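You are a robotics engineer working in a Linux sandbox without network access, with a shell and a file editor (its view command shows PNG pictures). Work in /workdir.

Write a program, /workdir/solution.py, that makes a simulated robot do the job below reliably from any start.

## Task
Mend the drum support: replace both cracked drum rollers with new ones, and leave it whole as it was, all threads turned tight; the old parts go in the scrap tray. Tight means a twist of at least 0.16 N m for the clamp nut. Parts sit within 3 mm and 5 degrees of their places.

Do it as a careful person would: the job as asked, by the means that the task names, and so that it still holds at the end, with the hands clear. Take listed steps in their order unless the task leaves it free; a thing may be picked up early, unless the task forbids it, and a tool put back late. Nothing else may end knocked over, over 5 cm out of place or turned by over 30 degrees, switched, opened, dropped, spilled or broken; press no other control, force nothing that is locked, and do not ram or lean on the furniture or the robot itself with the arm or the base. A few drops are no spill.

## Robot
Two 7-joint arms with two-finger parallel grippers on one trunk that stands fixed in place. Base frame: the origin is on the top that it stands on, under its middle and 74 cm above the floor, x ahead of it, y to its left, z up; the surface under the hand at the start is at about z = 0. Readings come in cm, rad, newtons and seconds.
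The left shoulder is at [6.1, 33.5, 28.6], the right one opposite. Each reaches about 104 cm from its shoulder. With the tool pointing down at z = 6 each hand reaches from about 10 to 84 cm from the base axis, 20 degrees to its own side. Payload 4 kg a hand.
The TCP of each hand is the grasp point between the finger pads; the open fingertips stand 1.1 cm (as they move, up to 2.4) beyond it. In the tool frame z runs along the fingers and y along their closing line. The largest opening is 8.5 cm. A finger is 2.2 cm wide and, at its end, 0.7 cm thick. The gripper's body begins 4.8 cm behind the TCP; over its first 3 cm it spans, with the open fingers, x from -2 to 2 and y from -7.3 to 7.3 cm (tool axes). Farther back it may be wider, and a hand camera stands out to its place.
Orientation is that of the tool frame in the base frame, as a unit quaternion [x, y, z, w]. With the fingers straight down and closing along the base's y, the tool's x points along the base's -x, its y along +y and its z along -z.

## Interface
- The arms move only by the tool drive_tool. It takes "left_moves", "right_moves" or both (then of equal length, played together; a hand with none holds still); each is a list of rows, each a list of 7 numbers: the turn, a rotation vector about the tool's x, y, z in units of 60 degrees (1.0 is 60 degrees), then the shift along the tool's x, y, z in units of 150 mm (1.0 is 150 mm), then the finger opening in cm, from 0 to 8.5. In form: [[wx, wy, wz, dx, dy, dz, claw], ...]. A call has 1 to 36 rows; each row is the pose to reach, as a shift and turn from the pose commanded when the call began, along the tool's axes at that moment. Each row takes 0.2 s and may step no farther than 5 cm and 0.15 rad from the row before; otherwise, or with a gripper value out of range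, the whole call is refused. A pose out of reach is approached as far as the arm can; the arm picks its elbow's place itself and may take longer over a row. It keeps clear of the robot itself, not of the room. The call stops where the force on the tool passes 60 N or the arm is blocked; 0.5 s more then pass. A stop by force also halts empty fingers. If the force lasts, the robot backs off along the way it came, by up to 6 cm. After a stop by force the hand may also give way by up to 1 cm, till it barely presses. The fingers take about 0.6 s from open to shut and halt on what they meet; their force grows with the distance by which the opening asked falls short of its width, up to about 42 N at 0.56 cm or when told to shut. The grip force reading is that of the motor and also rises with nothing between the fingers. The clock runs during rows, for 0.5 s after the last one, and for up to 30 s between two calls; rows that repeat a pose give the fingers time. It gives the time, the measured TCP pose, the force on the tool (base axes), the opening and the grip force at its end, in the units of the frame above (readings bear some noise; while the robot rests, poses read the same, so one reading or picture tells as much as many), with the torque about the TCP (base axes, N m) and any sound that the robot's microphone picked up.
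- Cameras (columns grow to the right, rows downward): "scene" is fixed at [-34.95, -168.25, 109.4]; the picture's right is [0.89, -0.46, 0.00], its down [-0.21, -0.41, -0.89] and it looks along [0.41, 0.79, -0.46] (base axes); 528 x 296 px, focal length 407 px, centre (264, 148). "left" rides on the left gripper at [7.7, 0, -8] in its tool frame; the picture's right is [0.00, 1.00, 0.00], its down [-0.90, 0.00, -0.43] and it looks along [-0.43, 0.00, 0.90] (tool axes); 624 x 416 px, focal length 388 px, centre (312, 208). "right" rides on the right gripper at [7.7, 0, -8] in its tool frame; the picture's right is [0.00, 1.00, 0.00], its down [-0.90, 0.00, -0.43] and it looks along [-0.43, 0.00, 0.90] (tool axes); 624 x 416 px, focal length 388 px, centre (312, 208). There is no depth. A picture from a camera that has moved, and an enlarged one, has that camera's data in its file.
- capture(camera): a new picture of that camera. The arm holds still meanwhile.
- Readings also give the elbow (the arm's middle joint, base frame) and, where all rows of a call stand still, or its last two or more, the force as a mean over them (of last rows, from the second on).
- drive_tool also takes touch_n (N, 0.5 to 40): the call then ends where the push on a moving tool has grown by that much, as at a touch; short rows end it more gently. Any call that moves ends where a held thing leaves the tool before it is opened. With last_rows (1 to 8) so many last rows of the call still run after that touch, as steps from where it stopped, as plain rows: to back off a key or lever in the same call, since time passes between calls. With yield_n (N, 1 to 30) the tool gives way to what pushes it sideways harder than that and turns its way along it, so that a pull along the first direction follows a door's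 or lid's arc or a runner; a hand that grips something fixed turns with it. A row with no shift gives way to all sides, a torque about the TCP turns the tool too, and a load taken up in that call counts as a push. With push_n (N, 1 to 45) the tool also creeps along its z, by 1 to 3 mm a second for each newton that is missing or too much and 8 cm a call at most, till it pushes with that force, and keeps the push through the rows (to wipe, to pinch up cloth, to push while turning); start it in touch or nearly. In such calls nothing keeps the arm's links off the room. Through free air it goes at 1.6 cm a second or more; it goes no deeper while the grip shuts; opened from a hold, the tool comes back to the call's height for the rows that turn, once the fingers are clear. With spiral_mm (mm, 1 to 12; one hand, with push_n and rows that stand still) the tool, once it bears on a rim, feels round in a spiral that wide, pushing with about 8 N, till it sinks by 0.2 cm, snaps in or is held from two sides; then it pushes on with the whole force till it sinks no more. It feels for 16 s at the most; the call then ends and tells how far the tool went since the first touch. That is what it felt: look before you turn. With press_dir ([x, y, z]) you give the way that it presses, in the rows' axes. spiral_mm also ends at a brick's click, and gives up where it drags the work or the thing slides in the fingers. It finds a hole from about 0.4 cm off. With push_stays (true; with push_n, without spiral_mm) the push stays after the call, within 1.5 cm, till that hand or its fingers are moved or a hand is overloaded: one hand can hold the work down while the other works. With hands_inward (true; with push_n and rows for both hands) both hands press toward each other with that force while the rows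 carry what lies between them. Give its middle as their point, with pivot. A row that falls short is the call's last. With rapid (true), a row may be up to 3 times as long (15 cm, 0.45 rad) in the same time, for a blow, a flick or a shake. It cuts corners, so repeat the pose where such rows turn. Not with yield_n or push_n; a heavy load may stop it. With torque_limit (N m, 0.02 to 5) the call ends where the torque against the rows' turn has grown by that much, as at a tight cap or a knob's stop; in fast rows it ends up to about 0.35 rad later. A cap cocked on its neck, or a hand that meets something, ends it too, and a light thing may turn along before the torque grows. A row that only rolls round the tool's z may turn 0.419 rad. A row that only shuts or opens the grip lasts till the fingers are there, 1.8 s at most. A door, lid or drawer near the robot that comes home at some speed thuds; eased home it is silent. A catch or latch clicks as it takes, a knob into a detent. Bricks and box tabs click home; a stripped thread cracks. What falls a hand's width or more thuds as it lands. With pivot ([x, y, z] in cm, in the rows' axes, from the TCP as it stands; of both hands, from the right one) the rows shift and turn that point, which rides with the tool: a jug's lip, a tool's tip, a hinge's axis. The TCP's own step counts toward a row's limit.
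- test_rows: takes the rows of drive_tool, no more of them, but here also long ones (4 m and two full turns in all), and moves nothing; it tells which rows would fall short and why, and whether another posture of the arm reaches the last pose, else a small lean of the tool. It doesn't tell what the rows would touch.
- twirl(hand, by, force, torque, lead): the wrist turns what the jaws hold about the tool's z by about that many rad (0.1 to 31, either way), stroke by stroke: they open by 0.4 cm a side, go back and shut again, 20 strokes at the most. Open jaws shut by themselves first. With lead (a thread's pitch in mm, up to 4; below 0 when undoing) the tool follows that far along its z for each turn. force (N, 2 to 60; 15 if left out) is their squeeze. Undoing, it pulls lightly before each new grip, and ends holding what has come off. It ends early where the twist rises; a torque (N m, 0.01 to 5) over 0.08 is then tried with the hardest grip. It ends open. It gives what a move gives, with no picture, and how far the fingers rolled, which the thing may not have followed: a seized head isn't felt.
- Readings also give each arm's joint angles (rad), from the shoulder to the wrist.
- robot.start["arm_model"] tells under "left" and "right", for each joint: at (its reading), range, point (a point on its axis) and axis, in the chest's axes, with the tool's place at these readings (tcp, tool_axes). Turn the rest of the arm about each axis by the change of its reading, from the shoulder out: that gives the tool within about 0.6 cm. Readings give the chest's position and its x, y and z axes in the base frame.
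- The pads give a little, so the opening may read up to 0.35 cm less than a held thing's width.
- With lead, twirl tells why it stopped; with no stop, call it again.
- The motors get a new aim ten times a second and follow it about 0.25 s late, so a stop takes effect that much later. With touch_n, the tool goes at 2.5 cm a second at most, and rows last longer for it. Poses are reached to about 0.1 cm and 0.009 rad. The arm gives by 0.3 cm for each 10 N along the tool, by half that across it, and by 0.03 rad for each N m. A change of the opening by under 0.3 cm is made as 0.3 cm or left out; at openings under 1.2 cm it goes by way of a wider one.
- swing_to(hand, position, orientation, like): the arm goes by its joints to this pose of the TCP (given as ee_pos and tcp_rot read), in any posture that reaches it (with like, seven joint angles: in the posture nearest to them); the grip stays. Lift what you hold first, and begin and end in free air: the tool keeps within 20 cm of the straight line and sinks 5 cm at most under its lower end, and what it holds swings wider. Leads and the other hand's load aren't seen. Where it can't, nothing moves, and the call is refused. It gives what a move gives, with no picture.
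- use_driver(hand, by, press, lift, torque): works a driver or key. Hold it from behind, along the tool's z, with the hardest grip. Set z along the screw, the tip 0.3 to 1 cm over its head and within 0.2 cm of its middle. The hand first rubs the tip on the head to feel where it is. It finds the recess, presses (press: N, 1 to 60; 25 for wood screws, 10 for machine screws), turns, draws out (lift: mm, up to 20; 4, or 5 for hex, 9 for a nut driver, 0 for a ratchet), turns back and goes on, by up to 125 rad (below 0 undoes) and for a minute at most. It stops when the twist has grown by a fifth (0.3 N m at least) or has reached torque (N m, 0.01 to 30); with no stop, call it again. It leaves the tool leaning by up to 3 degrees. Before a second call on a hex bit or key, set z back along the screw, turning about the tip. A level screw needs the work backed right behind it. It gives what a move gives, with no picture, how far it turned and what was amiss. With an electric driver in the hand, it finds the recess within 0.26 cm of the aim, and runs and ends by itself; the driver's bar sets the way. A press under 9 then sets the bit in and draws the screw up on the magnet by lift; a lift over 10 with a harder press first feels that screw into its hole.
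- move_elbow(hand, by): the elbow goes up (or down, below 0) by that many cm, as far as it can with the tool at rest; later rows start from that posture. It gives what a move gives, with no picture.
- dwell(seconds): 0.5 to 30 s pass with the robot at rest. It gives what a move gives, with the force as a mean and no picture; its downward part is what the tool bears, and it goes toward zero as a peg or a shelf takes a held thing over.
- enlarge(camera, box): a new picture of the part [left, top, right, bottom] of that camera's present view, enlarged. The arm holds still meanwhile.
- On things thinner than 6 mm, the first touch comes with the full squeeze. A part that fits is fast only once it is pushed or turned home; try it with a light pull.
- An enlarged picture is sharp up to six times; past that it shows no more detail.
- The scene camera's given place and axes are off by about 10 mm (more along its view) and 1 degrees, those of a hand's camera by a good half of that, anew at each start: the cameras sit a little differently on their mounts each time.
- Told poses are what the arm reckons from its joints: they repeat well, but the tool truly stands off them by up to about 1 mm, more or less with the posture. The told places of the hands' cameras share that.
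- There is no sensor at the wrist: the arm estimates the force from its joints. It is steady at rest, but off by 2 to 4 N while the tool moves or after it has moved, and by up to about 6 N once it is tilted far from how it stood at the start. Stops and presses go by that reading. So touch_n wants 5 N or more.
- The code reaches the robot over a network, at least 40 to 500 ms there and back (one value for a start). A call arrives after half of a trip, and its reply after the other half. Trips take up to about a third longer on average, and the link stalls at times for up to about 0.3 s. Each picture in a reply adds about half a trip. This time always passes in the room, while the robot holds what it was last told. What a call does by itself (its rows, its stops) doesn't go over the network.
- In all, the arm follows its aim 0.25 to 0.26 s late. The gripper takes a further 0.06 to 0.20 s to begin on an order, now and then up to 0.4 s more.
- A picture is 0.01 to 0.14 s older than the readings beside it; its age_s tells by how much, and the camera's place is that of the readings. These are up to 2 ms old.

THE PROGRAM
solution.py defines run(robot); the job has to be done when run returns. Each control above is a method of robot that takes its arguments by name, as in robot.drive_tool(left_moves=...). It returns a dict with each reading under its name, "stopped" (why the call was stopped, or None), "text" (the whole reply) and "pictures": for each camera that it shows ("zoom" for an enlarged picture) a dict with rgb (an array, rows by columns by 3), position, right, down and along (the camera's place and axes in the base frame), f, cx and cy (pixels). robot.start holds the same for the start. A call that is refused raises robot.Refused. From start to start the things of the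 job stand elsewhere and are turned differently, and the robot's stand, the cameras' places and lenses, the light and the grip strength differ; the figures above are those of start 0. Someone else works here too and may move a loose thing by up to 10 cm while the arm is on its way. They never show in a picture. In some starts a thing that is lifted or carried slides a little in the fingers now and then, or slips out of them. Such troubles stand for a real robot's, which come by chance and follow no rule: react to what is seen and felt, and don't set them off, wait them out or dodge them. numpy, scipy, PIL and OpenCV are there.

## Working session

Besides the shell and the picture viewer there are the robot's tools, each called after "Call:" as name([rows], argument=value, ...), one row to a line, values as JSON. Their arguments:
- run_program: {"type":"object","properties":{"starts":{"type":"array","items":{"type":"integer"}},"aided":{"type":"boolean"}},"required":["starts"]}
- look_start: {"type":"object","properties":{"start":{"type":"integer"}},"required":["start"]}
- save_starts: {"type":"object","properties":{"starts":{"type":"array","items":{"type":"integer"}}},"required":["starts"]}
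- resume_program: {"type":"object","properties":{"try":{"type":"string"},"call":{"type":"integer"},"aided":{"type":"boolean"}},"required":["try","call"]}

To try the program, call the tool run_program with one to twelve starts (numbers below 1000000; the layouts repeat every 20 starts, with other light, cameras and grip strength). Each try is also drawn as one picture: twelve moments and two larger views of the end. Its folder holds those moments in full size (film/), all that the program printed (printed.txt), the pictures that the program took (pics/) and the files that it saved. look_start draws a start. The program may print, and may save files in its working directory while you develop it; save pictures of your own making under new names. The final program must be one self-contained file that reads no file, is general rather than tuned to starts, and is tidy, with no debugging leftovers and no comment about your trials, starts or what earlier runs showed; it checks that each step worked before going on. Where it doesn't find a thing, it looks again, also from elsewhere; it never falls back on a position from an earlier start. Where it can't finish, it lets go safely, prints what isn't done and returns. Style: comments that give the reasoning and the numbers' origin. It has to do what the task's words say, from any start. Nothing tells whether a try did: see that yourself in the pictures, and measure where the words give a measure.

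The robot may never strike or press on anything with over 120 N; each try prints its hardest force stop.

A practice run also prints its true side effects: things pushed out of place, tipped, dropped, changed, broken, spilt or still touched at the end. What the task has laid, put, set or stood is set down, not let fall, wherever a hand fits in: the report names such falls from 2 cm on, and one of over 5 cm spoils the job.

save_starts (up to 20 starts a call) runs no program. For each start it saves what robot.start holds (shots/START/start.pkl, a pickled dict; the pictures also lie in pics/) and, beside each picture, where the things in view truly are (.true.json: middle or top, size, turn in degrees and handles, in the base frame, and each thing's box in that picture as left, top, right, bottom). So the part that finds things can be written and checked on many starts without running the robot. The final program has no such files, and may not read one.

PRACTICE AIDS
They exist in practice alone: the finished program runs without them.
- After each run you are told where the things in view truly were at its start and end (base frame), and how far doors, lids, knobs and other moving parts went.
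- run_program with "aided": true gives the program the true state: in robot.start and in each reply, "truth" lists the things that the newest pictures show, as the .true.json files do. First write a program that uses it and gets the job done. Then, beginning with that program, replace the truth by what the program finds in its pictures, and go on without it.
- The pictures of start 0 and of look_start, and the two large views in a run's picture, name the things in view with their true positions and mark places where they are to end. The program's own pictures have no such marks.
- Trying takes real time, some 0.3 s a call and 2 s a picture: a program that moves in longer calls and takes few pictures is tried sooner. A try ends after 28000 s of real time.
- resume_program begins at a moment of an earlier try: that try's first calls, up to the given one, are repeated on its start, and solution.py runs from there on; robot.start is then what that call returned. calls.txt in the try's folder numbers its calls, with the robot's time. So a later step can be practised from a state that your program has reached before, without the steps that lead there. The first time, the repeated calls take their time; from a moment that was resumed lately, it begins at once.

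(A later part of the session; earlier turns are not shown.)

View /workdir/v/a.png

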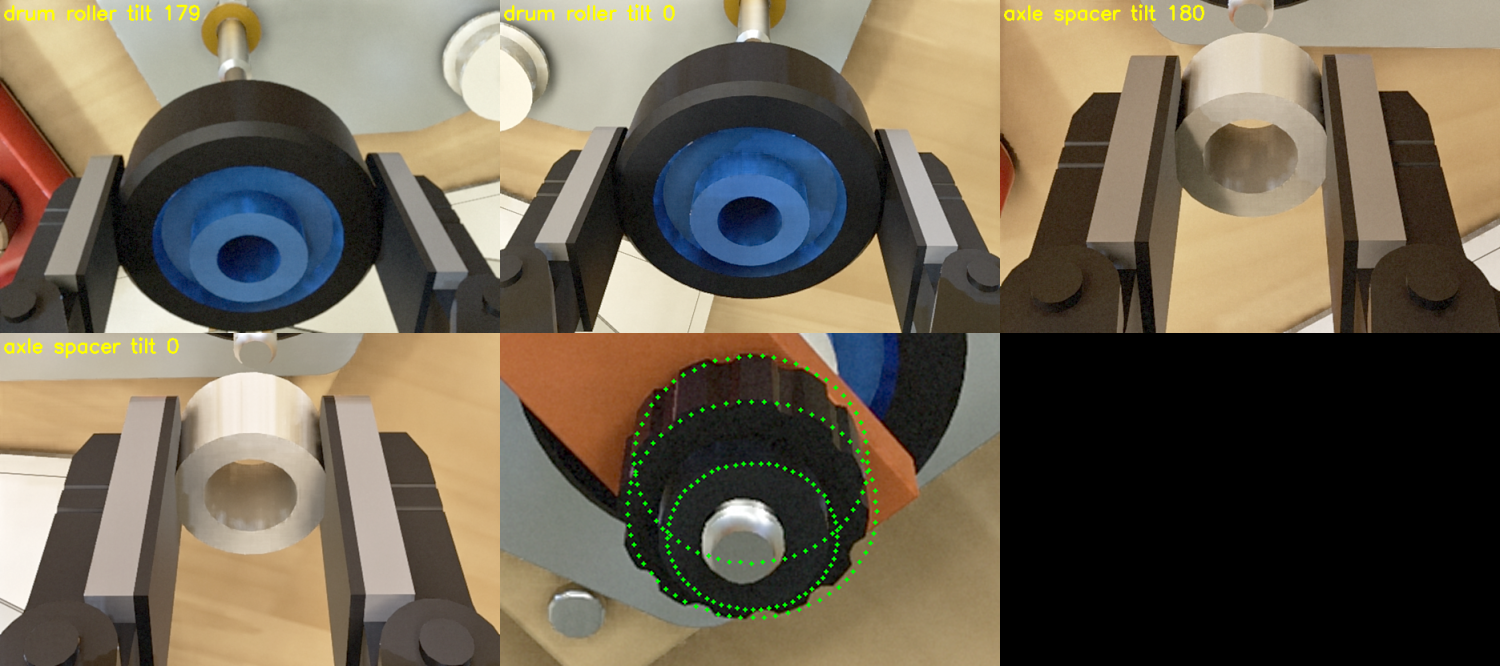

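```bash
cd /workdir && ls && wc -l src/*.py && cat src/a_head.py src/b_see.py
```

```text
__pycache__
a.txt
b.txt
cal0.pkl
cut.sh
exp6.pkl
exp7.pkl
final_044.py
fo.pkl
fo2.pkl
last.py
lg.sh
lib0.py
lib1.py
lst.py
main.py
mk.sh
mki.sh
mkx.sh
mont.py
obs0.pkl
off.py
pics
runs
scan.py
shots
showlog.py
solution.py
src
src_012
src_042b
start0
sv.py
t1.py
t10.py
t11.py
t12.py
t13.py
t14.py
t15.py
t16.py
t17.py
t18.py
t19.py
t2.py
t20.py
t21.py
t22.py
t3.py
t4.py
t5.py
t6.py
t7.py
t8.py
t9.py
tile.py
v
x1.py
x2.py
x3.py
x4.py
x5.py
  152 src/a_head.py
  245 src/b_see.py
  192 src/c_arm.py
  145 src/d_room.py
  703 src/e_job.py
   30 src/y_state.py
   74 src/z_dev.py
   25 src/z_inject.py
   10 src/z_peek.py
 1576 total
"""Replace both rollers of the drum support.

Each axle carries, from the top: clamp nut, tie bar, spacer, roller, thrust washer.  The nuts,
the bar and the spacers are laid on bare spots of the table, the cracked rollers go into the
scrap tray, and the stack is built up again on the new rollers.  The washers stay on their axles;
one that clings to an old roller is stripped off before that roller leaves its stud.

Lengths are in cm and angles in degrees.  Heights count from the table.  The support's own frame
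has u along the bar (to the robot's left) and n across it (away from the robot).  Only the shapes
of the parts and of the hand are built in; every place comes from the pictures and from touch.
"""
import itertools
from contextlib import suppress
from dataclasses import dataclass, replace

import cv2
import numpy as np
from scipy import ndimage
from scipy.optimize import least_squares
from scipy.spatial.transform import Rotation

UP = np.array([0.0, 0.0, 1.0])
CIRCLE = np.array([(np.cos(a), np.sin(a), 0.0) for a in np.arange(64) * np.pi / 32])

# The dimensions of the support and of what goes with it, as measured on the things themselves.
AXLE_U = (-10.0, 10.0)
TIP_Z = 11.05           # top of the M8 studs
PITCH = 1.25            # mm, M8
THREAD_START = 9.9      # a loose nut's foot rests here, 6.4 turns above the bar
PLATE_Z = 2.3
PLATE = [(-15, -4.5), (15, -4.5), (15, 4.5), (4, 9.4), (-4, 9.4), (-15, 4.5)]
BATTENS = [[(s * 11.5, -7.1), (s * 15, -7.1), (s * 15, 7.1), (s * 11.5, 7.1)] for s in (-1, 1)]
PULLEY_N, PULLEY_RADIUS, PULLEY_Z = 6.2, 2.2, 6.0
BAR_LENGTH = 23.2
TRAY_SIZE = (19.0, 13.0, 3.0)
TRAY_FLOOR = 0.4
LEAFLET_SLOPE, LEAFLET_Z = 2.0, 26.5    # it leans back behind the support

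# The robot's dimensions, from its description and its arm model.
CAMERA_AT = np.array([7.7, 0.0, -8.05])
CAMERA_AXES = np.array([[0, 1, 0], [-0.9027, 0, -0.4302], [-0.4302, 0, 0.9027]]).T
FOCAL, PICTURE = 388.0, np.array([624.0, 416.0])
SHOULDERS = np.array([(6.1, -33.5, 28.6), (6.1, 33.5, 28.6)])     # each on a column
WRIST = 31.0            # from the wrist's centre to the TCP
TURNS = (10, 330)       # the last joint's range, a little short of its end stops
REACH = (27.6, 72.4)    # shoulder to wrist, a little short of the folded and the stretched arm

TRAVEL_Z = 16.0         # a held part hangs 2.8 below the TCP, 4.6 after a slide: above the studs
SURVEY_Z = 34.0         # the fingers clear the leaflet
TOUCH = 6.0             # N; the force reading wanders by up to 4 N while the arm moves
TIGHT = 0.3             # N m; about twice the 0.16 asked for, as the reading is rough
CLEAR = 0.7             # edges of a part score 0.8 or more, wood grain 0.3
BAR_OFFSET = 3.0        # gripped this far off its middle, one hole lies right under the camera


@dataclass(frozen=True)
class Kind:
    """The shape and looks of a part, and how it is gripped."""
    name: str
    radius: float       # half of the width between the fingers
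    height: float
    seat: float         # height of its foot on the axle
    grip: float         # TCP above its foot: the fingertips then end just above the foot
    opening: float      # of the fingers on the way to it
    side: str           # the colour of its side
    bands: tuple        # (inner radius, outer radius, colour, present) as seen from above
    rims: tuple         # its sharp circles: (radius, depth below its top, whether all of it shows)


NUT = Kind("clamp nut", 1.28, 1.6, 9.1, 2.7, 4.6, "black",
           ((0.6, 1.15, "black", True), (1.8, 2.3, "black", False)),
           ((0.425, 0, True), (1.28, 0, True), (1.28, 1.6, False)))
SPACER = Kind("spacer", 1.1, 1.4, 6.8, 2.65, 4.4, "pale",
              ((0.7, 1.05, "pale", True), (1.7, 2.2, "pale", False)),
              ((0.65, 0, True), (1.1, 0, True), (1.1, 1.4, False)))
ROLLER_RIMS = ((0.66, 0, True), (1.2, 0, True), (1.95, 0.3, True))
NEW_ROLLER = Kind("new roller", 2.87, 3.0, 3.8, 2.8, 8.5, "black",
                  ((0.8, 1.7, "blue", True), (2.2, 2.7, "black", True)), ROLLER_RIMS)
OLD_ROLLER = Kind("cracked roller", 2.87, 3.0, 3.8, 2.8, 8.5, "brown",
                  ((0.8, 1.7, "amber", True), (2.2, 2.7, "amber", False)), ROLLER_RIMS)
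BAR = Kind("tie bar", 1.3, 0.9, 8.2, 2.55, 4.6, "orange", (), ((0.5, 0, True),))
# A stud with its nut on: the flat tip, where it leaves the nut, and the nut's top.
STUD_RIMS = ((0.32, 0, True), (0.4, 0.35, False), (1.25, 0.35, True))


class Trouble(Exception):
    """A step did not work out."""


class Stuck(Trouble):
    """A hand fell short of where it was sent."""


class Slipped(Trouble):
    """The part is not between the fingers any more."""


def norm(vector):
    return float(np.linalg.norm(vector))


def level_distance(a, b):
    """As seen from above; of single points or arrays of them."""
    return np.linalg.norm((a - b)[..., :2], axis=-1)


def level_vector(heading):
    return np.array([np.cos(np.radians(heading)), np.sin(np.radians(heading)), 0.0])


def heading_of(vector):
    return float(np.degrees(np.arctan2(vector[1], vector[0])))


def at_height(point, z):
    return np.array([point[0], point[1], z], float)


def nearest_turn(angle, wish, period=360.0):
    """The angle, give or take whole periods, that lies nearest to the wish."""
    return wish + (angle - wish + period / 2) % period - period / 2


def tool_axes(yaw, lean=0.0):
    """Fingers down; the camera looks along the heading `yaw`, and `lean` raises it."""
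    return Rotation.from_euler("ZY", [yaw, 180 + lean], degrees=True).as_matrix()


def level_grid(centre, span, step):
    """Points on a level square about the centre."""
    ticks = np.arange(-round(span / step), round(span / step) + 1) * step
    x, y = np.meshgrid(ticks, ticks, indexing="ij")
    return np.stack([x, y, np.zeros_like(x)], -1) + centre


def hand_boxes(opening):
    """The hand as boxes (low corner, high corner) in the tool's frame; the fingers come first."""
    half = opening / 2
    # The fingers swing forward as they shut: their tips stand 1.1 to 2.4 beyond the TCP.
    tip = np.interp(opening, [2.6, 4.5, 5.8, 8.5], [2.4, 2.2, 1.97, 1.1])
    side = max(half + 3.2, 6.3)
    return np.array([
        [(-1.1, half, tip - 4), (1.1, half + 1.1, tip)],
        [(-1.1, -half - 1.1, tip - 4), (1.1, -half, tip)],
        [(-1.8, half, -9.5), (1.8, side, tip - 3.8)],           # linkages
        [(-1.8, -side, -9.5), (1.8, -half, tip - 3.8)],
        [(-2, -4, -10), (2, 4, -4.8)],                          # palm
        [(-5.7, -1.7, -12.5), (10.3, 1.7, -8)],                 # camera and its mount
        [(3, -4.7, -17), (8, 4.7, -14)],                        # housing at the wrist
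        [(-3.8, -3.8, -WRIST), (3.8, 3.8, -10)]])


# ------------------------------------------------------------------------------------------ seeing

class View:
    """A picture from a hand's camera.  It follows that arm's calibration as that improves."""

    def __init__(self, arm, picture):
        self.arm = arm
        self.tcp = arm.told_position
        # The camera's axes are told with more digits than the tool's.
        told = np.stack([picture["right"], picture["down"], picture["along"]], 1)
        self.tool = told @ CAMERA_AXES.T
        self.focal, self.centre = picture["f"], np.array([picture["cx"], picture["cy"]])
        self.rgb = cv2.GaussianBlur(np.asarray(picture["rgb"], np.float32), (0, 0), 0.8)
        self.fingers = hand_boxes(arm.width)[:4]
        self.load = arm.load_boxes()
        self.masks = self.classify()

    def classify(self):
        """Colour masks.  Log ratios don't depend on the light's strength, and comparing with
        the table's wood takes out the camera's colour cast.  Each limit lies in the gap between
        the tones of two materials."""
        red, green, blue = np.moveaxis(np.log(self.rgb + 4), -1, 0)
        tone = np.stack([red - green, green - blue, (red + green + blue) / 3], -1)
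        woody = np.all((tone > (0.0, 0.2, 4.2)) & (tone < (0.42, 0.62, 6)), -1)
        if woody.mean() > 0.25 and self.focal < 1.2 * FOCAL:
            # Paper in warm light can pass for pale wood, so the warmer pixels count.
            woody &= red - blue > np.percentile((red - blue)[woody], 85) - 0.25
            self.arm.wood = np.median(tone[woody], 0)
        redder, yellower, lighter = np.moveaxis(tone - self.arm.wood, -1, 0)
        warmer = redder + yellower
        # Glare adds white, which leaves this hue alone: 0.08 the tray, 0.32 the bar, 0.52 old hubs.
        hue = (self.rgb[..., 1] - self.rgb[..., 2]) / np.maximum(np.ptp(self.rgb, axis=-1), 1)
        return {
            "wood": (abs(redder) < 0.17) & (abs(yellower) < 0.2) & (warmer > -0.22)
            & (lighter > -0.8),
            "pale": (warmer < -0.22) & (warmer > -1.0) & (lighter > -0.3),
            "black": (warmer < -0.1) & (lighter < -0.6) | (lighter < -1.8),
            "brown": (warmer > -0.15) & (lighter < -0.5),
            "blue": blue - red > 0.45,
            "brass": yellower > 0.12,
            "amber": (redder > 0.08) & (warmer > 0.3) & (hue > 0.36),
            "orange": (redder > 0.2) & (hue > 0.18) & (hue < 0.44) & (lighter > -1.8),
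            "red": (redder > 0.35) & (hue < 0.18)}

    def local(self, points):
        return (points - self.tcp + self.arm.table * UP) @ self.tool

    def eye(self):
        return self.tcp - self.arm.table * UP + self.tool @ (CAMERA_AT + self.arm.mount[:3])

    def pixels(self, points, mount=None):
        mount = self.arm.mount if mount is None else mount
        rays = camera_rays(self.local(points), mount)
        return rays[..., :2] / np.maximum(rays[..., 2:], 0.1) * self.focal + self.centre

    def sample(self, image, points):
        pixels = (self.pixels(points) - 0.5).astype(np.float32)
        rows = pixels.reshape(-1, pixels.shape[-2], 2)
        values = cv2.remap(image, rows, None, cv2.INTER_LINEAR, borderMode=cv2.BORDER_REPLICATE)
        return values.reshape(*points.shape[:-1], *image.shape[2:])

    def shows(self, points, past_load=True):
        """Which points lie in the picture and aren't behind a finger or the held part."""
        pixels = self.pixels(points)
        seen = np.all((pixels > 1) & (pixels < np.array(self.rgb.shape[1::-1]) - 1), -1)
        eye = CAMERA_AT + self.arm.mount[:3]
        rays = self.local(points) - eye + 1e-9
        for low, high in [*self.fingers, *(self.load if past_load else [])]:
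            a, b = (low - 0.15 - eye) / rays, (high + 0.15 - eye) / rays
            seen &= np.minimum(a, b).max(-1) > np.minimum(np.maximum(a, b).min(-1), 1)
        return seen

    def colour(self, name, points):
        return self.sample(self.masks[name].astype(np.float32), points) > 0.5

    def share(self, name, points):
        """The share of this colour among those of the points that show."""
        seen = self.shows(points)
        return (self.colour(name, points) & seen).sum() / max(seen.sum(), 1)


def camera_rays(local, mount):
    """From the tool's frame to the camera's; `mount` is the shift and turn of its mounting."""
    axes = CAMERA_AXES @ Rotation.from_rotvec(mount[3:]).as_matrix()
    return (local - CAMERA_AT - mount[:3]) @ axes


def find_round(view, kind, around, span):
    """Where the colours of a round part show, standing at the height of `around`; best first."""
    step = 0.15
    middle = (kind.height - 0.7) * UP       # its sides and hollows show too, below its top
    margin = kind.bands[-1][1] + step
    grid = level_grid(around + middle, span + margin, step)
    seen = view.shows(grid).astype(np.float32)
    radii = np.linalg.norm(level_grid(np.zeros(3), margin, step), axis=-1)
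    score = np.ones(seen.shape)
    for inner, outer, colour, present in kind.bands:
        band = ((radii >= inner) & (radii <= outer)).astype(np.float32)
        band /= band.sum()
        agrees = (view.colour(colour, grid) == present) * seen
        # Up to a quarter of a band may be hidden at no cost.
        score *= cv2.filter2D(agrees, -1, band) / np.maximum(cv2.filter2D(seen, -1, band), 0.75)
    score = ndimage.gaussian_filter(score, 1.0)
    # With three quarters of each of the two bands right, the score is 0.56.
    peaks = (score > 0.55) & (score == ndimage.maximum_filter(score, int(3 * kind.radius / step)))
    peaks &= level_distance(grid, around) < span
    return list(grid[peaks][np.argsort(-score[peaks])] - middle)


def fit_rims(view, top, rims, span=0.75):
    """Shift a set of level circles till they lie on the picture's edges.

    Returns the middle of the top and how clear the edges are.  The contrast is averaged over
    sectors and its root is taken, so an edge that goes all round beats a strong piece of one."""
    outward = CIRCLE.reshape(-1, 4, 3)
    toward_eye = at_height(view.eye() - top, 0) / norm(view.eye() - top)
    points, normals = [], []
    for radius, depth, whole in rims:
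        circle = outward * radius - depth * UP
        usable = view.shows(top + circle, past_load=False).all(-1)
        if not whole:       # of a foot, only the side toward the camera shows
            usable &= (outward @ toward_eye).min(-1) > 0.1
        points.append(circle[usable])
        normals.append(outward[usable])
    points, normals = np.concatenate(points), np.concatenate(normals)
    if len(points) < 8:
        return top, 0.0
    image = np.sqrt(view.rgb)
    for reach, step, gap in ((span, 0.05, 0.06), (0.07, 0.007, 0.03)):      # coarse, then fine
        centres = level_grid(top, reach, step).reshape(-1, 1, 3)
        inside, outside = (view.sample(image, centres + (points + side * normals).reshape(-1, 3))
                           for side in (-gap, gap))
        contrast = (inside - outside).reshape(len(centres), -1, 4, 3).mean(2)
        score = np.sqrt(np.sqrt((contrast ** 2).mean(-1))).mean(-1)
        top = centres[score.argmax(), 0]
    return top, float(score.max())


def fit_outline(views, kind, guess):
    """Match a round part's outline in several views, standing or lying on its side.

    Returns a score, the part's middle, and the tilt and heading of its axis.  The score is the
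    share of the colours' variance about the outline that lies between its inside and outside."""
    length = min(kind.height, 2.3)      # a roller's tyre is narrower than its hub
    poses = [(0, 0), *((90, heading) for heading in range(0, 180, 10))]
    centres = guess + 0.15 * (np.indices((7, 7, 9)).reshape(3, -1).T - (3, 3, 5))
    scales = np.array([0.7, 0.88, 1.12, 1.4])[:, None, None]    # two rings inside, two outside
    scores, clarities = np.zeros((len(poses), len(centres))), []
    for view in views:
        own = view.masks[kind.side] | view.masks[kind.bands[0][2]]
        light = view.rgb.mean(-1)
        warmth = (view.rgb[..., 0] - view.rgb[..., 2]) / (light + 20)       # the same in the shade
        # The weights give each cue a step of about 100 between a part and the table.
        image = np.stack([light, 400 * warmth, 120 * own, 120 * view.masks["wood"]], -1)
        image = image.astype(np.float32)
        ways = Rotation.align_vectors([view.eye() - guess], [UP])[0].apply(CIRCLE[::2])
        for score, (tilt, heading) in zip(scores, poses):
            # In each direction, the outline is the nearest of the lines that touch the cylinder.
            along = np.minimum(abs(ways @ (level_vector(heading) if tilt else UP)), 1)
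            touching = 0.97 * kind.radius * np.sqrt(1 - along ** 2) + length / 2 * along
            outline = ways * (touching / np.maximum(ways @ ways.T, 1e-3)).min(1)[:, None]
            values = view.sample(image, centres[:, None, None] + scales * outline)
            step = (values[:, :2].mean((1, 2)) - values[:, 2:].mean((1, 2))) / 2
            score += (step ** 2).sum(-1) / (values.var((1, 2)).sum(-1) + 1) / len(views)
        clarities.append(fit_rims(view, guess + kind.height / 2 * UP, kind.rims, 0.6)[1])
    # An old tyre is as brown as the table, but the rims of a standing part tell too.
    scores[0] += max(0, np.median(clarities) - 0.25 - scores[0].max())
    scores[1:] *= 0.95      # seen from one side only, the poses come close; most parts land flat
    pose, centre = np.unravel_index(scores.argmax(), scores.shape)
    return float(scores.max()), centres[centre], *poses[pose]


def find_slab(views, colour, size, around, span):
    """Match a block of one colour that lies at the height of `around`.

    Returns its middle, the heading of its length and the share of it that shows the colour.
    Only within the true outline do both the foot's plane and the top's plane show that colour."""
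    step = 0.25
    length, width, height = size
    grid = level_grid(around, span + length / 2, step)
    votes = np.zeros(grid.shape[:2], np.float32)
    for view in views:
        top = grid + height * UP
        matches = view.colour(colour, grid) & view.colour(colour, top)
        votes += (view.shows(grid) & view.shows(top)) * np.where(matches, 1, -1)
    votes = np.sign(votes)
    patch = level_grid(np.zeros(3), np.hypot(length, width) / 2, step)
    best = (-np.inf, around, 0.0)
    for heading in np.arange(0, 180, 2.0):
        block = ((abs(patch @ level_vector(heading)) < length / 2)
                 & (abs(patch @ level_vector(heading + 90)) < width / 2)).astype(np.float32)
        score = cv2.filter2D(votes, -1, block / block.sum(), borderType=cv2.BORDER_CONSTANT)
        if score.max() > best[0]:
            best = (score.max(), grid.reshape(-1, 3)[score.argmax()], heading)
    return best[1], best[2], float(best[0])


def find_marks(view, kind, around, span):
    """Points on the rays to what may be a round part's middle, or to the ends of the bar."""
    if kind is not BAR:
        tipped = replace(kind, bands=((0, 0.45 * kind.radius, kind.side, True),
                                      (1.45 * kind.radius, 1.8 * kind.radius, kind.side, False)))
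        flat = find_round(view, kind, around, span)
        others = [a for a in find_round(view, tipped, around, span)
                  if all(norm(a - b) > kind.radius for b in flat)]
        return [at + (kind.height - 0.7) * UP for at in flat + others]
    grid = level_grid(around, span + BAR_LENGTH / 2, 0.2)
    labels, _ = ndimage.label(view.colour(kind.side, grid) & view.shows(grid))
    marks = []
    for label in np.flatnonzero(np.bincount(labels.ravel())[1:] > 300) + 1:     # a fifth of the bar
        points = grid[labels == label]
        along = points @ np.linalg.eigh(np.cov(points.T))[1][:, -1]
        marks += [points[abs(along - end) < 0.8].mean(0) for end in (along.min(), along.max())]
    return marks


def cross_rays(views, kind, around, span):
    """Where the rays to those marks cross, at any height; the best supported places first."""
    rays = np.array([(view.eye(), mark) for view in views
                     for mark in find_marks(view, kind, around, span)]).reshape(-1, 2, 3)
    eyes, slopes = rays[:, 0], rays[:, 1] - rays[:, 0]
    crossings = []
    for z in np.arange(0.25, TIP_Z + 2, 0.25):
        points = eyes + slopes * ((z - eyes[:, 2]) / slopes[:, 2])[:, None]
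        near = np.exp(-((points[:, None] - points) ** 2).sum(-1) / 0.8 ** 2)
        crossings += zip(near.sum(1), near @ points / near.sum(1)[:, None])
    places = []
    for votes, point in sorted(crossings, key=lambda crossing: -crossing[0]):
        # It takes two rays to cross; one that passes within 0.6 cm adds 0.6 or more.
        if votes > 1.6 and all(level_distance(point, place) > 2 for place in places):
            places.append(point)
    return places


def find_studs(view):
    """The support shows as two black nuts one axle distance apart with the orange bar between."""
    nuts = find_round(view, NUT, at_height(view.tcp, NUT.seat), 45)
    for a, b in itertools.combinations(nuts, 2):
        between = a + np.linspace(0.15, 0.85, 30)[:, None] * (b - a)
        if (abs(norm(b - a) - (AXLE_U[1] - AXLE_U[0])) < 1.5
                and view.colour("orange", between).mean() > 0.7):
            return at_height(a, TIP_Z), at_height(b, TIP_Z)
    return None
```

```bash
cd /workdir && cat src/c_arm.py src/d_room.py
```

```text
# ------------------------------------------------------------------------------------------ moving

class Arm:
    """One arm with its camera.  Yaw is kept unwrapped, since the last joint has end stops."""

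    def __init__(self, robot, side):
        self.robot, self.side = robot, side
        self.sign = 1 if side == "left" else -1
        self.shoulder = SHOULDERS[int(side == "left")]
        self.mount = np.zeros(6)        # error of the camera's told place and axes
        self.table = 0.0                # the table's height as this arm reckons it
        self.studs = None               # the studs' tips as this arm reckons them
        self.wood = np.array([0.2, 0.42, 5.0])      # tone of the table, till a picture tells it
        self.part, self.hold = None, None           # what it holds; its middle in the tool's frame
        self.level = 0.0                            # the lean at which the held part is level
        self.spin = 0.0                             # from the hand's yaw to that part's heading
        self.opening, self.lean = 8.5, 0.0
        self.reply = robot.start
        self.adopt_pose()

    @property
    def told_position(self):
        return np.array(self.reply[self.side + "_ee_pos"], float)

    @property
    def position(self):
        return self.told_position - self.table * UP

    @property
    def axes(self):
        return Rotation.from_quat(self.reply[self.side + "_tcp_rot"]).as_matrix()

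    @property
    def width(self):
        return self.reply[self.side + "_width"]

    @property
    def joints(self):
        return self.reply[self.side + "_joint angles"]

    @property
    def twisted(self):
        """The arm picks its own posture.  With the upper arm rolled this far it can flip over
        on a later move, and the first joint then runs into its end stop."""
        return abs(self.joints[2]) > 1.1

    @property
    def flipped(self):
        return self.twisted and self.joints[1] < 0

    def yaw_at(self, point, turn):
        """The yaw with the last joint `turn` away from one end stop; 170 is mid range."""
        return heading_of(point - self.shoulder) + self.sign * turn

    def yaws_along(self, point, heading):
        """The two yaws along this line, as near as can be to the middle of the joint's range."""
        return [nearest_turn(heading + end, self.yaw_at(point, 170)) for end in (0, 180)]

    def turn_at(self, point, yaw):
        return self.sign * (yaw - self.yaw_at(point, 0)) % 360

    def adopt_pose(self):
        """Take the measured pose as the commanded one, as the robot does after a stop."""
        self.aim, self.aim_axes = self.position, self.axes
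        roll = np.degrees(self.joints[6])
        self.yaw = nearest_turn(heading_of(self.axes[:, 1]) - 90, self.yaw_at(self.aim, 170 - roll))

    def strain(self, tcp, yaw=0.0, lean=0.0):
        """0 in mid reach and 1 at its ends, on the way between this pose and the travel height."""
        wrists = [at_height(tcp, z) - WRIST * tool_axes(yaw, lean)[:, 2]
                  for z in (tcp[2], max(tcp[2], TRAVEL_Z))]
        return max(abs(2 * norm(w - self.shoulder) - sum(REACH)) for w in wrists) / np.ptp(REACH)

    def load_boxes(self):
        if self.part is None:
            return []
        kind = self.part.kind
        length = BAR_LENGTH if kind is BAR else 2 * kind.radius
        half = np.array([length / 2, kind.radius, kind.height / 2])
        return [(self.hold - half, self.hold + half)]

    def look(self, at=None, radius=0.0):
        """A picture; with `at`, enlarged (four times at most) to this radius about that point."""
        if at is not None:
            ray = camera_rays((at - self.position) @ self.axes, self.mount)
            half = PICTURE / 2 * np.clip(FOCAL * radius / ray[2] / (PICTURE[1] / 2), 0.25, 1)
            middle = np.clip(PICTURE / 2 + FOCAL * ray[:2] / ray[2], half, PICTURE - half)
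            box = [int(round(edge)) for edge in (*(middle - half), *(middle + half))]
            if half[1] < 0.4 * PICTURE[1]:
                return View(self, self.robot.enlarge(camera=self.side, box=box)["pictures"]["zoom"])
        return View(self, self.robot.capture(camera=self.side)["pictures"][self.side])

    def drive(self, target, yaw=None, lean=None, step=4.0, rest=0, **options):
        """A straight move.  Returns why it was stopped, or None."""
        yaw, lean = self.yaw if yaw is None else yaw, self.lean if lean is None else lean
        start, angles = self.aim, np.array([self.yaw, self.lean])
        turn = np.array([yaw, lean]) - angles
        askew = Rotation.from_matrix(self.aim_axes @ tool_axes(*angles).T).as_rotvec()
        sweep = norm(turn) + np.degrees(norm(askew))        # a row may turn by 8.6 degrees
        count = 1 + int(max(norm(target - start) / step, sweep / 8))
        poses = []
        for t in [*np.arange(1, count + 1) / count, *[1.0] * rest]:
            still_askew = Rotation.from_rotvec((1 - t) * askew).as_matrix()
            poses.append((start + t * (target - start),
                          still_askew @ tool_axes(*(angles + t * turn))))
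        most = 20 if norm(turn) > 160 else 36       # rows in a call, which turns under half a turn
        stopped = None
        while poses and not stopped:
            stopped, poses = self.play(poses[:most], **options), poses[most:]
        self.yaw, self.lean = yaw, lean
        if stopped or "push_n" in options or not self.arrived():
            self.adopt_pose()
        return stopped

    def play(self, poses, **options):
        """One call through these (position, axes).  Returns why it was stopped, or None."""
        rows = [[*Rotation.from_matrix(self.aim_axes.T @ axes).as_rotvec() / np.radians(60),
                 *self.aim_axes.T @ (point - self.aim) / 15, self.opening] for point, axes in poses]
        moves = {self.side + "_moves": np.array(rows).tolist()}
        self.reply = self.robot.drive_tool(**moves, **options)
        self.aim, self.aim_axes = poses[-1]
        # The pads give by up to 0.35; a narrower reading means that the part is gone.
        if self.part and self.width < 2 * self.part.kind.radius - 0.6:
            name, self.part = self.part.kind.name, None
            self.adopt_pose()
            raise Slipped(f"the {name} slipped out of the fingers")
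        return self.reply["stopped"]

    def arrived(self):
        """Whether the tool stands where it was sent, within twice the arm's usual error."""
        askew = Rotation.from_matrix(self.axes @ self.aim_axes.T).magnitude()
        return norm(self.position - self.aim) < 0.25 and askew < 0.02

    def go(self, target, yaw=None, lean=None):
        """A move through free air, checked.  Falling short isn't told as a stop."""
        yaw, lean = self.yaw if yaw is None else yaw, self.lean if lean is None else lean
        for _ in range(3):
            stopped = self.drive(target, yaw, lean)
            if not stopped and norm(self.position - target) < 0.25 and abs(self.yaw - yaw) < 1.5:
                return
        raise Stuck(f"the {self.side} hand did not get to {np.round(target, 1)}")

    def rise(self):
        """Straight up to the travel height; gently at first, as a part may be on its axle."""
        if self.aim[2] < TRAVEL_Z - 0.3:
            self.drive(at_height(self.aim, TRAVEL_Z), step=1.0)

    def raise_elbow(self):
        self.reply = self.robot.move_elbow(hand=self.side, by=30)
        if not self.arrived():
            self.adopt_pose()

    def untwist(self):
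        """With the upper arm upright, the first and the third joint can turn against each other
        while the hand stays where it is."""
        plain = list(self.joints)
        plain[0], plain[2] = -self.sign * np.radians(heading_of(self.aim - self.shoulder)), 0.0
        with suppress(self.robot.Refused):
            self.reply = self.robot.swing_to(
                hand=self.side, position=self.told_position.tolist(),
                orientation=self.reply[self.side + "_tcp_rot"], like=plain)
            self.adopt_pose()

    def feel(self, target):
        """Move slowly toward the target.  Returns whether something was met on the way.
        The force reading wanders, so a touch counts only when it comes again at the same place."""
        yaw, last = self.yaw, None
        for _ in range(8):
            if not self.drive(target, yaw, step=0.35, touch_n=TOUCH):
                return False
            if last is not None and abs(self.position[2] - last) < 0.12:
                break
            last = self.position[2]
        return True

    def set_fingers(self, opening):
        self.opening = min(opening, 8.5)
        self.drive(self.aim, rest=2)

    def release(self):
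        """Open just enough to be clear of the part: 0.7 a side, less what the pads gave."""
        self.part = None
        self.set_fingers(self.width + 1.4)

    def twirl(self, **options):
        """Returns why the turning stopped, or an empty text."""
        self.reply = self.robot.twirl(hand=self.side, **options)
        self.opening = min(self.width, 8.5)
        self.adopt_pose()
        return self.reply["stopped"] or ""


# --------------------------------------------------------------------------------------- the table

@dataclass(eq=False)
class Part:
    kind: Kind
    axle: int           # where it belongs: 0 right, 1 left, None for the bar
    at: np.ndarray      # middle of its foot, were it level
    fitted: bool        # whether it is on the support
    heading: float = 0.0    # of the bar's left end, or of the axis of a part that lies on its side
    tilt: float = 0.0       # how far it is tipped that way

    @property
    def flat(self):
        """Whether it lies flat on the table."""
        return not self.tilt and self.at[2] < 1


def disc(middle, radius):
    points = level_grid(middle, radius, 0.4)
    return points[np.linalg.norm(points - middle, axis=-1) <= radius + 0.1]


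def block(middle, heading, length, width, rim=None):
    """Points on a level rectangle; with `rim`, only on a border of that width."""
    along, across = np.meshgrid(np.linspace(-0.5, 0.5, int(length / 0.4) + 1) * length,
                                np.linspace(-0.5, 0.5, int(width / 0.4) + 1) * width)
    keep = np.minimum(length / 2 - abs(along), width / 2 - abs(across)) <= (rim or width)
    return (middle + along[keep][:, None] * level_vector(heading)
            + across[keep][:, None] * level_vector(heading + 90))


class Table:
    """What stands on the table, mapped in the support's frame."""
    STEP = 0.5

    def __init__(self, studs):
        self.origin = at_height(np.mean(studs, 0), 0)
        self.n = level_vector(nearest_turn(heading_of(studs[1] - studs[0]) + 90,
                                           heading_of(self.origin), 180))
        self.u = np.cross(UP, self.n)
        self.us, self.ns = np.meshgrid(np.arange(-60, 70, self.STEP),
                                       np.arange(-45, 40, self.STEP), indexing="ij")
        self.cells = self.point(self.us[..., None], self.ns[..., None])
        self.bare = np.zeros(self.us.shape, bool)
        self.leaflet = np.zeros(self.us.shape)      # its height over each cell
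        self.tray, self.tray_heading = None, 0.0
        self.parts = []

    def point(self, u, n, z=0.0):
        return self.origin + u * self.u + n * self.n + z * UP

    def place(self, point):
        return (point - self.origin) @ self.u, (point - self.origin) @ self.n

    def cell(self, point):
        u, n = self.place(point)
        index = np.round([(u - self.us[0, 0]) / self.STEP, (n - self.ns[0, 0]) / self.STEP])
        return tuple(np.clip(index.astype(int).T, 0, np.array(self.us.shape) - 1).T)

    def within(self, polygon):
        corners = np.array(self.cell(np.array([self.point(*corner) for corner in polygon])))
        mask = np.zeros(self.us.shape, np.uint8)
        return cv2.fillConvexPoly(mask, corners[::-1].T.astype(np.int32), 1) > 0

    def in_tray(self, point):
        offset = point - self.tray
        return all(abs(offset @ level_vector(self.tray_heading + turn)) < size / 2 - 1.5
                   for turn, size in zip((0, 90), TRAY_SIZE))

    def taken(self, part, point):
        """Whether that point is known to hold the part's twin, or another loose part."""
        return any(level_distance(point, other.at) < 1.6 * min(part.kind.radius, other.kind.radius)
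                   for other in self.parts
                   if other is not part and (other.kind is part.kind or not other.fitted))

    def floor(self, part, middle):
        """The height of what the part would lie on, with its middle here."""
        points = self.obstacles(but=part)
        under = (level_distance(points, middle) < 0.4) & (points[:, 2] < middle[2])
        return points[under, 2].max(initial=TRAY_FLOOR if self.in_tray(middle) else 0.0)

    def map_out(self, views):
        """A cell is bare if any view shows wood there.  Behind the support, a large patch that
        is never wood and mostly paper is the leaflet, which rises from its front edge."""
        wood, pale = (np.any([v.shows(self.cells) & v.colour(name, self.cells) for v in views], 0)
                      for name in ("wood", "pale"))
        support = np.any([self.within(outline) for outline in (PLATE, *BATTENS)], 0)
        self.bare = ndimage.binary_closing(wood & ~support)
        paper = ndimage.binary_opening(pale & ~wood & (self.ns > 11), iterations=2)
        labels, count = ndimage.label(paper)
        self.leaflet[:] = 0
        for label in range(1, count + 1):
            outline = np.argwhere(labels == label)[:, ::-1].astype(np.int32)
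            if len(outline) * self.STEP ** 2 > 40:
                hull = np.zeros(paper.shape, np.uint8)
                cv2.fillConvexPoly(hull, cv2.convexHull(outline), 1)
                slope = hull * (np.cumsum(hull, 1) + 1) * self.STEP * LEAFLET_SLOPE
                self.leaflet = np.maximum(self.leaflet, np.minimum(slope, LEAFLET_Z))

    def obstacles(self, but=None):
        """Points on the tops of everything that a hand could meet."""
        raised = self.leaflet > 0
        things = [self.cells[raised] + self.leaflet[raised][:, None] * UP,
                  self.cells[self.within(PLATE)] + PLATE_Z * UP,
                  *(self.cells[self.within(batten)] + (PLATE_Z - 0.3) * UP for batten in BATTENS),
                  disc(self.point(0, PULLEY_N, PULLEY_Z), PULLEY_RADIUS),
                  *(disc(self.point(u, 0, z), 0.6) for u in AXLE_U for z in np.arange(3, 11.5)),
                  block(at_height(self.tray, TRAY_SIZE[2]), self.tray_heading, *TRAY_SIZE[:2],
                        rim=0.45),
                  *(disc(at_height(shoulder, z), 5.0)[::3]
                    for shoulder in SHOULDERS for z in np.arange(2, 44, 3))]
        for part in self.parts:
            if part is not but:
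                top = part.at + part.kind.height * UP
                things.append(block(top, part.heading, BAR_LENGTH, 2 * BAR.radius)
                              if part.kind is BAR else disc(top, part.kind.radius))
        return np.concatenate(things)

    def free_spot(self, part, wish, strain):
        """The bare spot nearest to the wish, among those where `strain(spot)` is low."""
        free = self.bare.copy()
        free[self.cell(self.obstacles(but=part))] = False
        for shoulder in SHOULDERS:      # the robot keeps its hands 12 cm from the columns
            free &= level_distance(self.cells, shoulder) > 12
        room = ndimage.distance_transform_edt(np.pad(free, 1))[1:-1, 1:-1] * self.STEP
        if part.kind is BAR:        # it is laid down parallel to u
            room = ndimage.minimum_filter1d(room, int(BAR_LENGTH / self.STEP), 0)
        # Room for the open fingers, and to spare if the table has it; in front of the support,
        # or else beside it.
        for spare, most_strain, most_n in ((4.5, 0.8, 0), (2.5, 0.8, 0), (1.5, 0.95, 7)):
            spots = self.cells[(room > part.kind.opening / 2 + spare) & (self.ns < most_n)][::3]
            for spot in spots[np.argsort(np.linalg.norm(spots - wish, axis=1))]:
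                if strain(spot) < most_strain:
                    return spot
        raise Trouble(f"there is no free spot for the {part.kind.name}")


def clearance(points, tcp, yaw, lean, opening):
    """How near the hand in this pose comes to any of the points."""
    local = ((points - tcp) @ tool_axes(yaw, lean))[:, None]
    low, high = hand_boxes(opening).transpose(1, 0, 2)
    outside = np.maximum(np.maximum(low - local, local - high), 0)
    return float(np.sqrt((outside ** 2).sum(-1).min(initial=100.0)))
```

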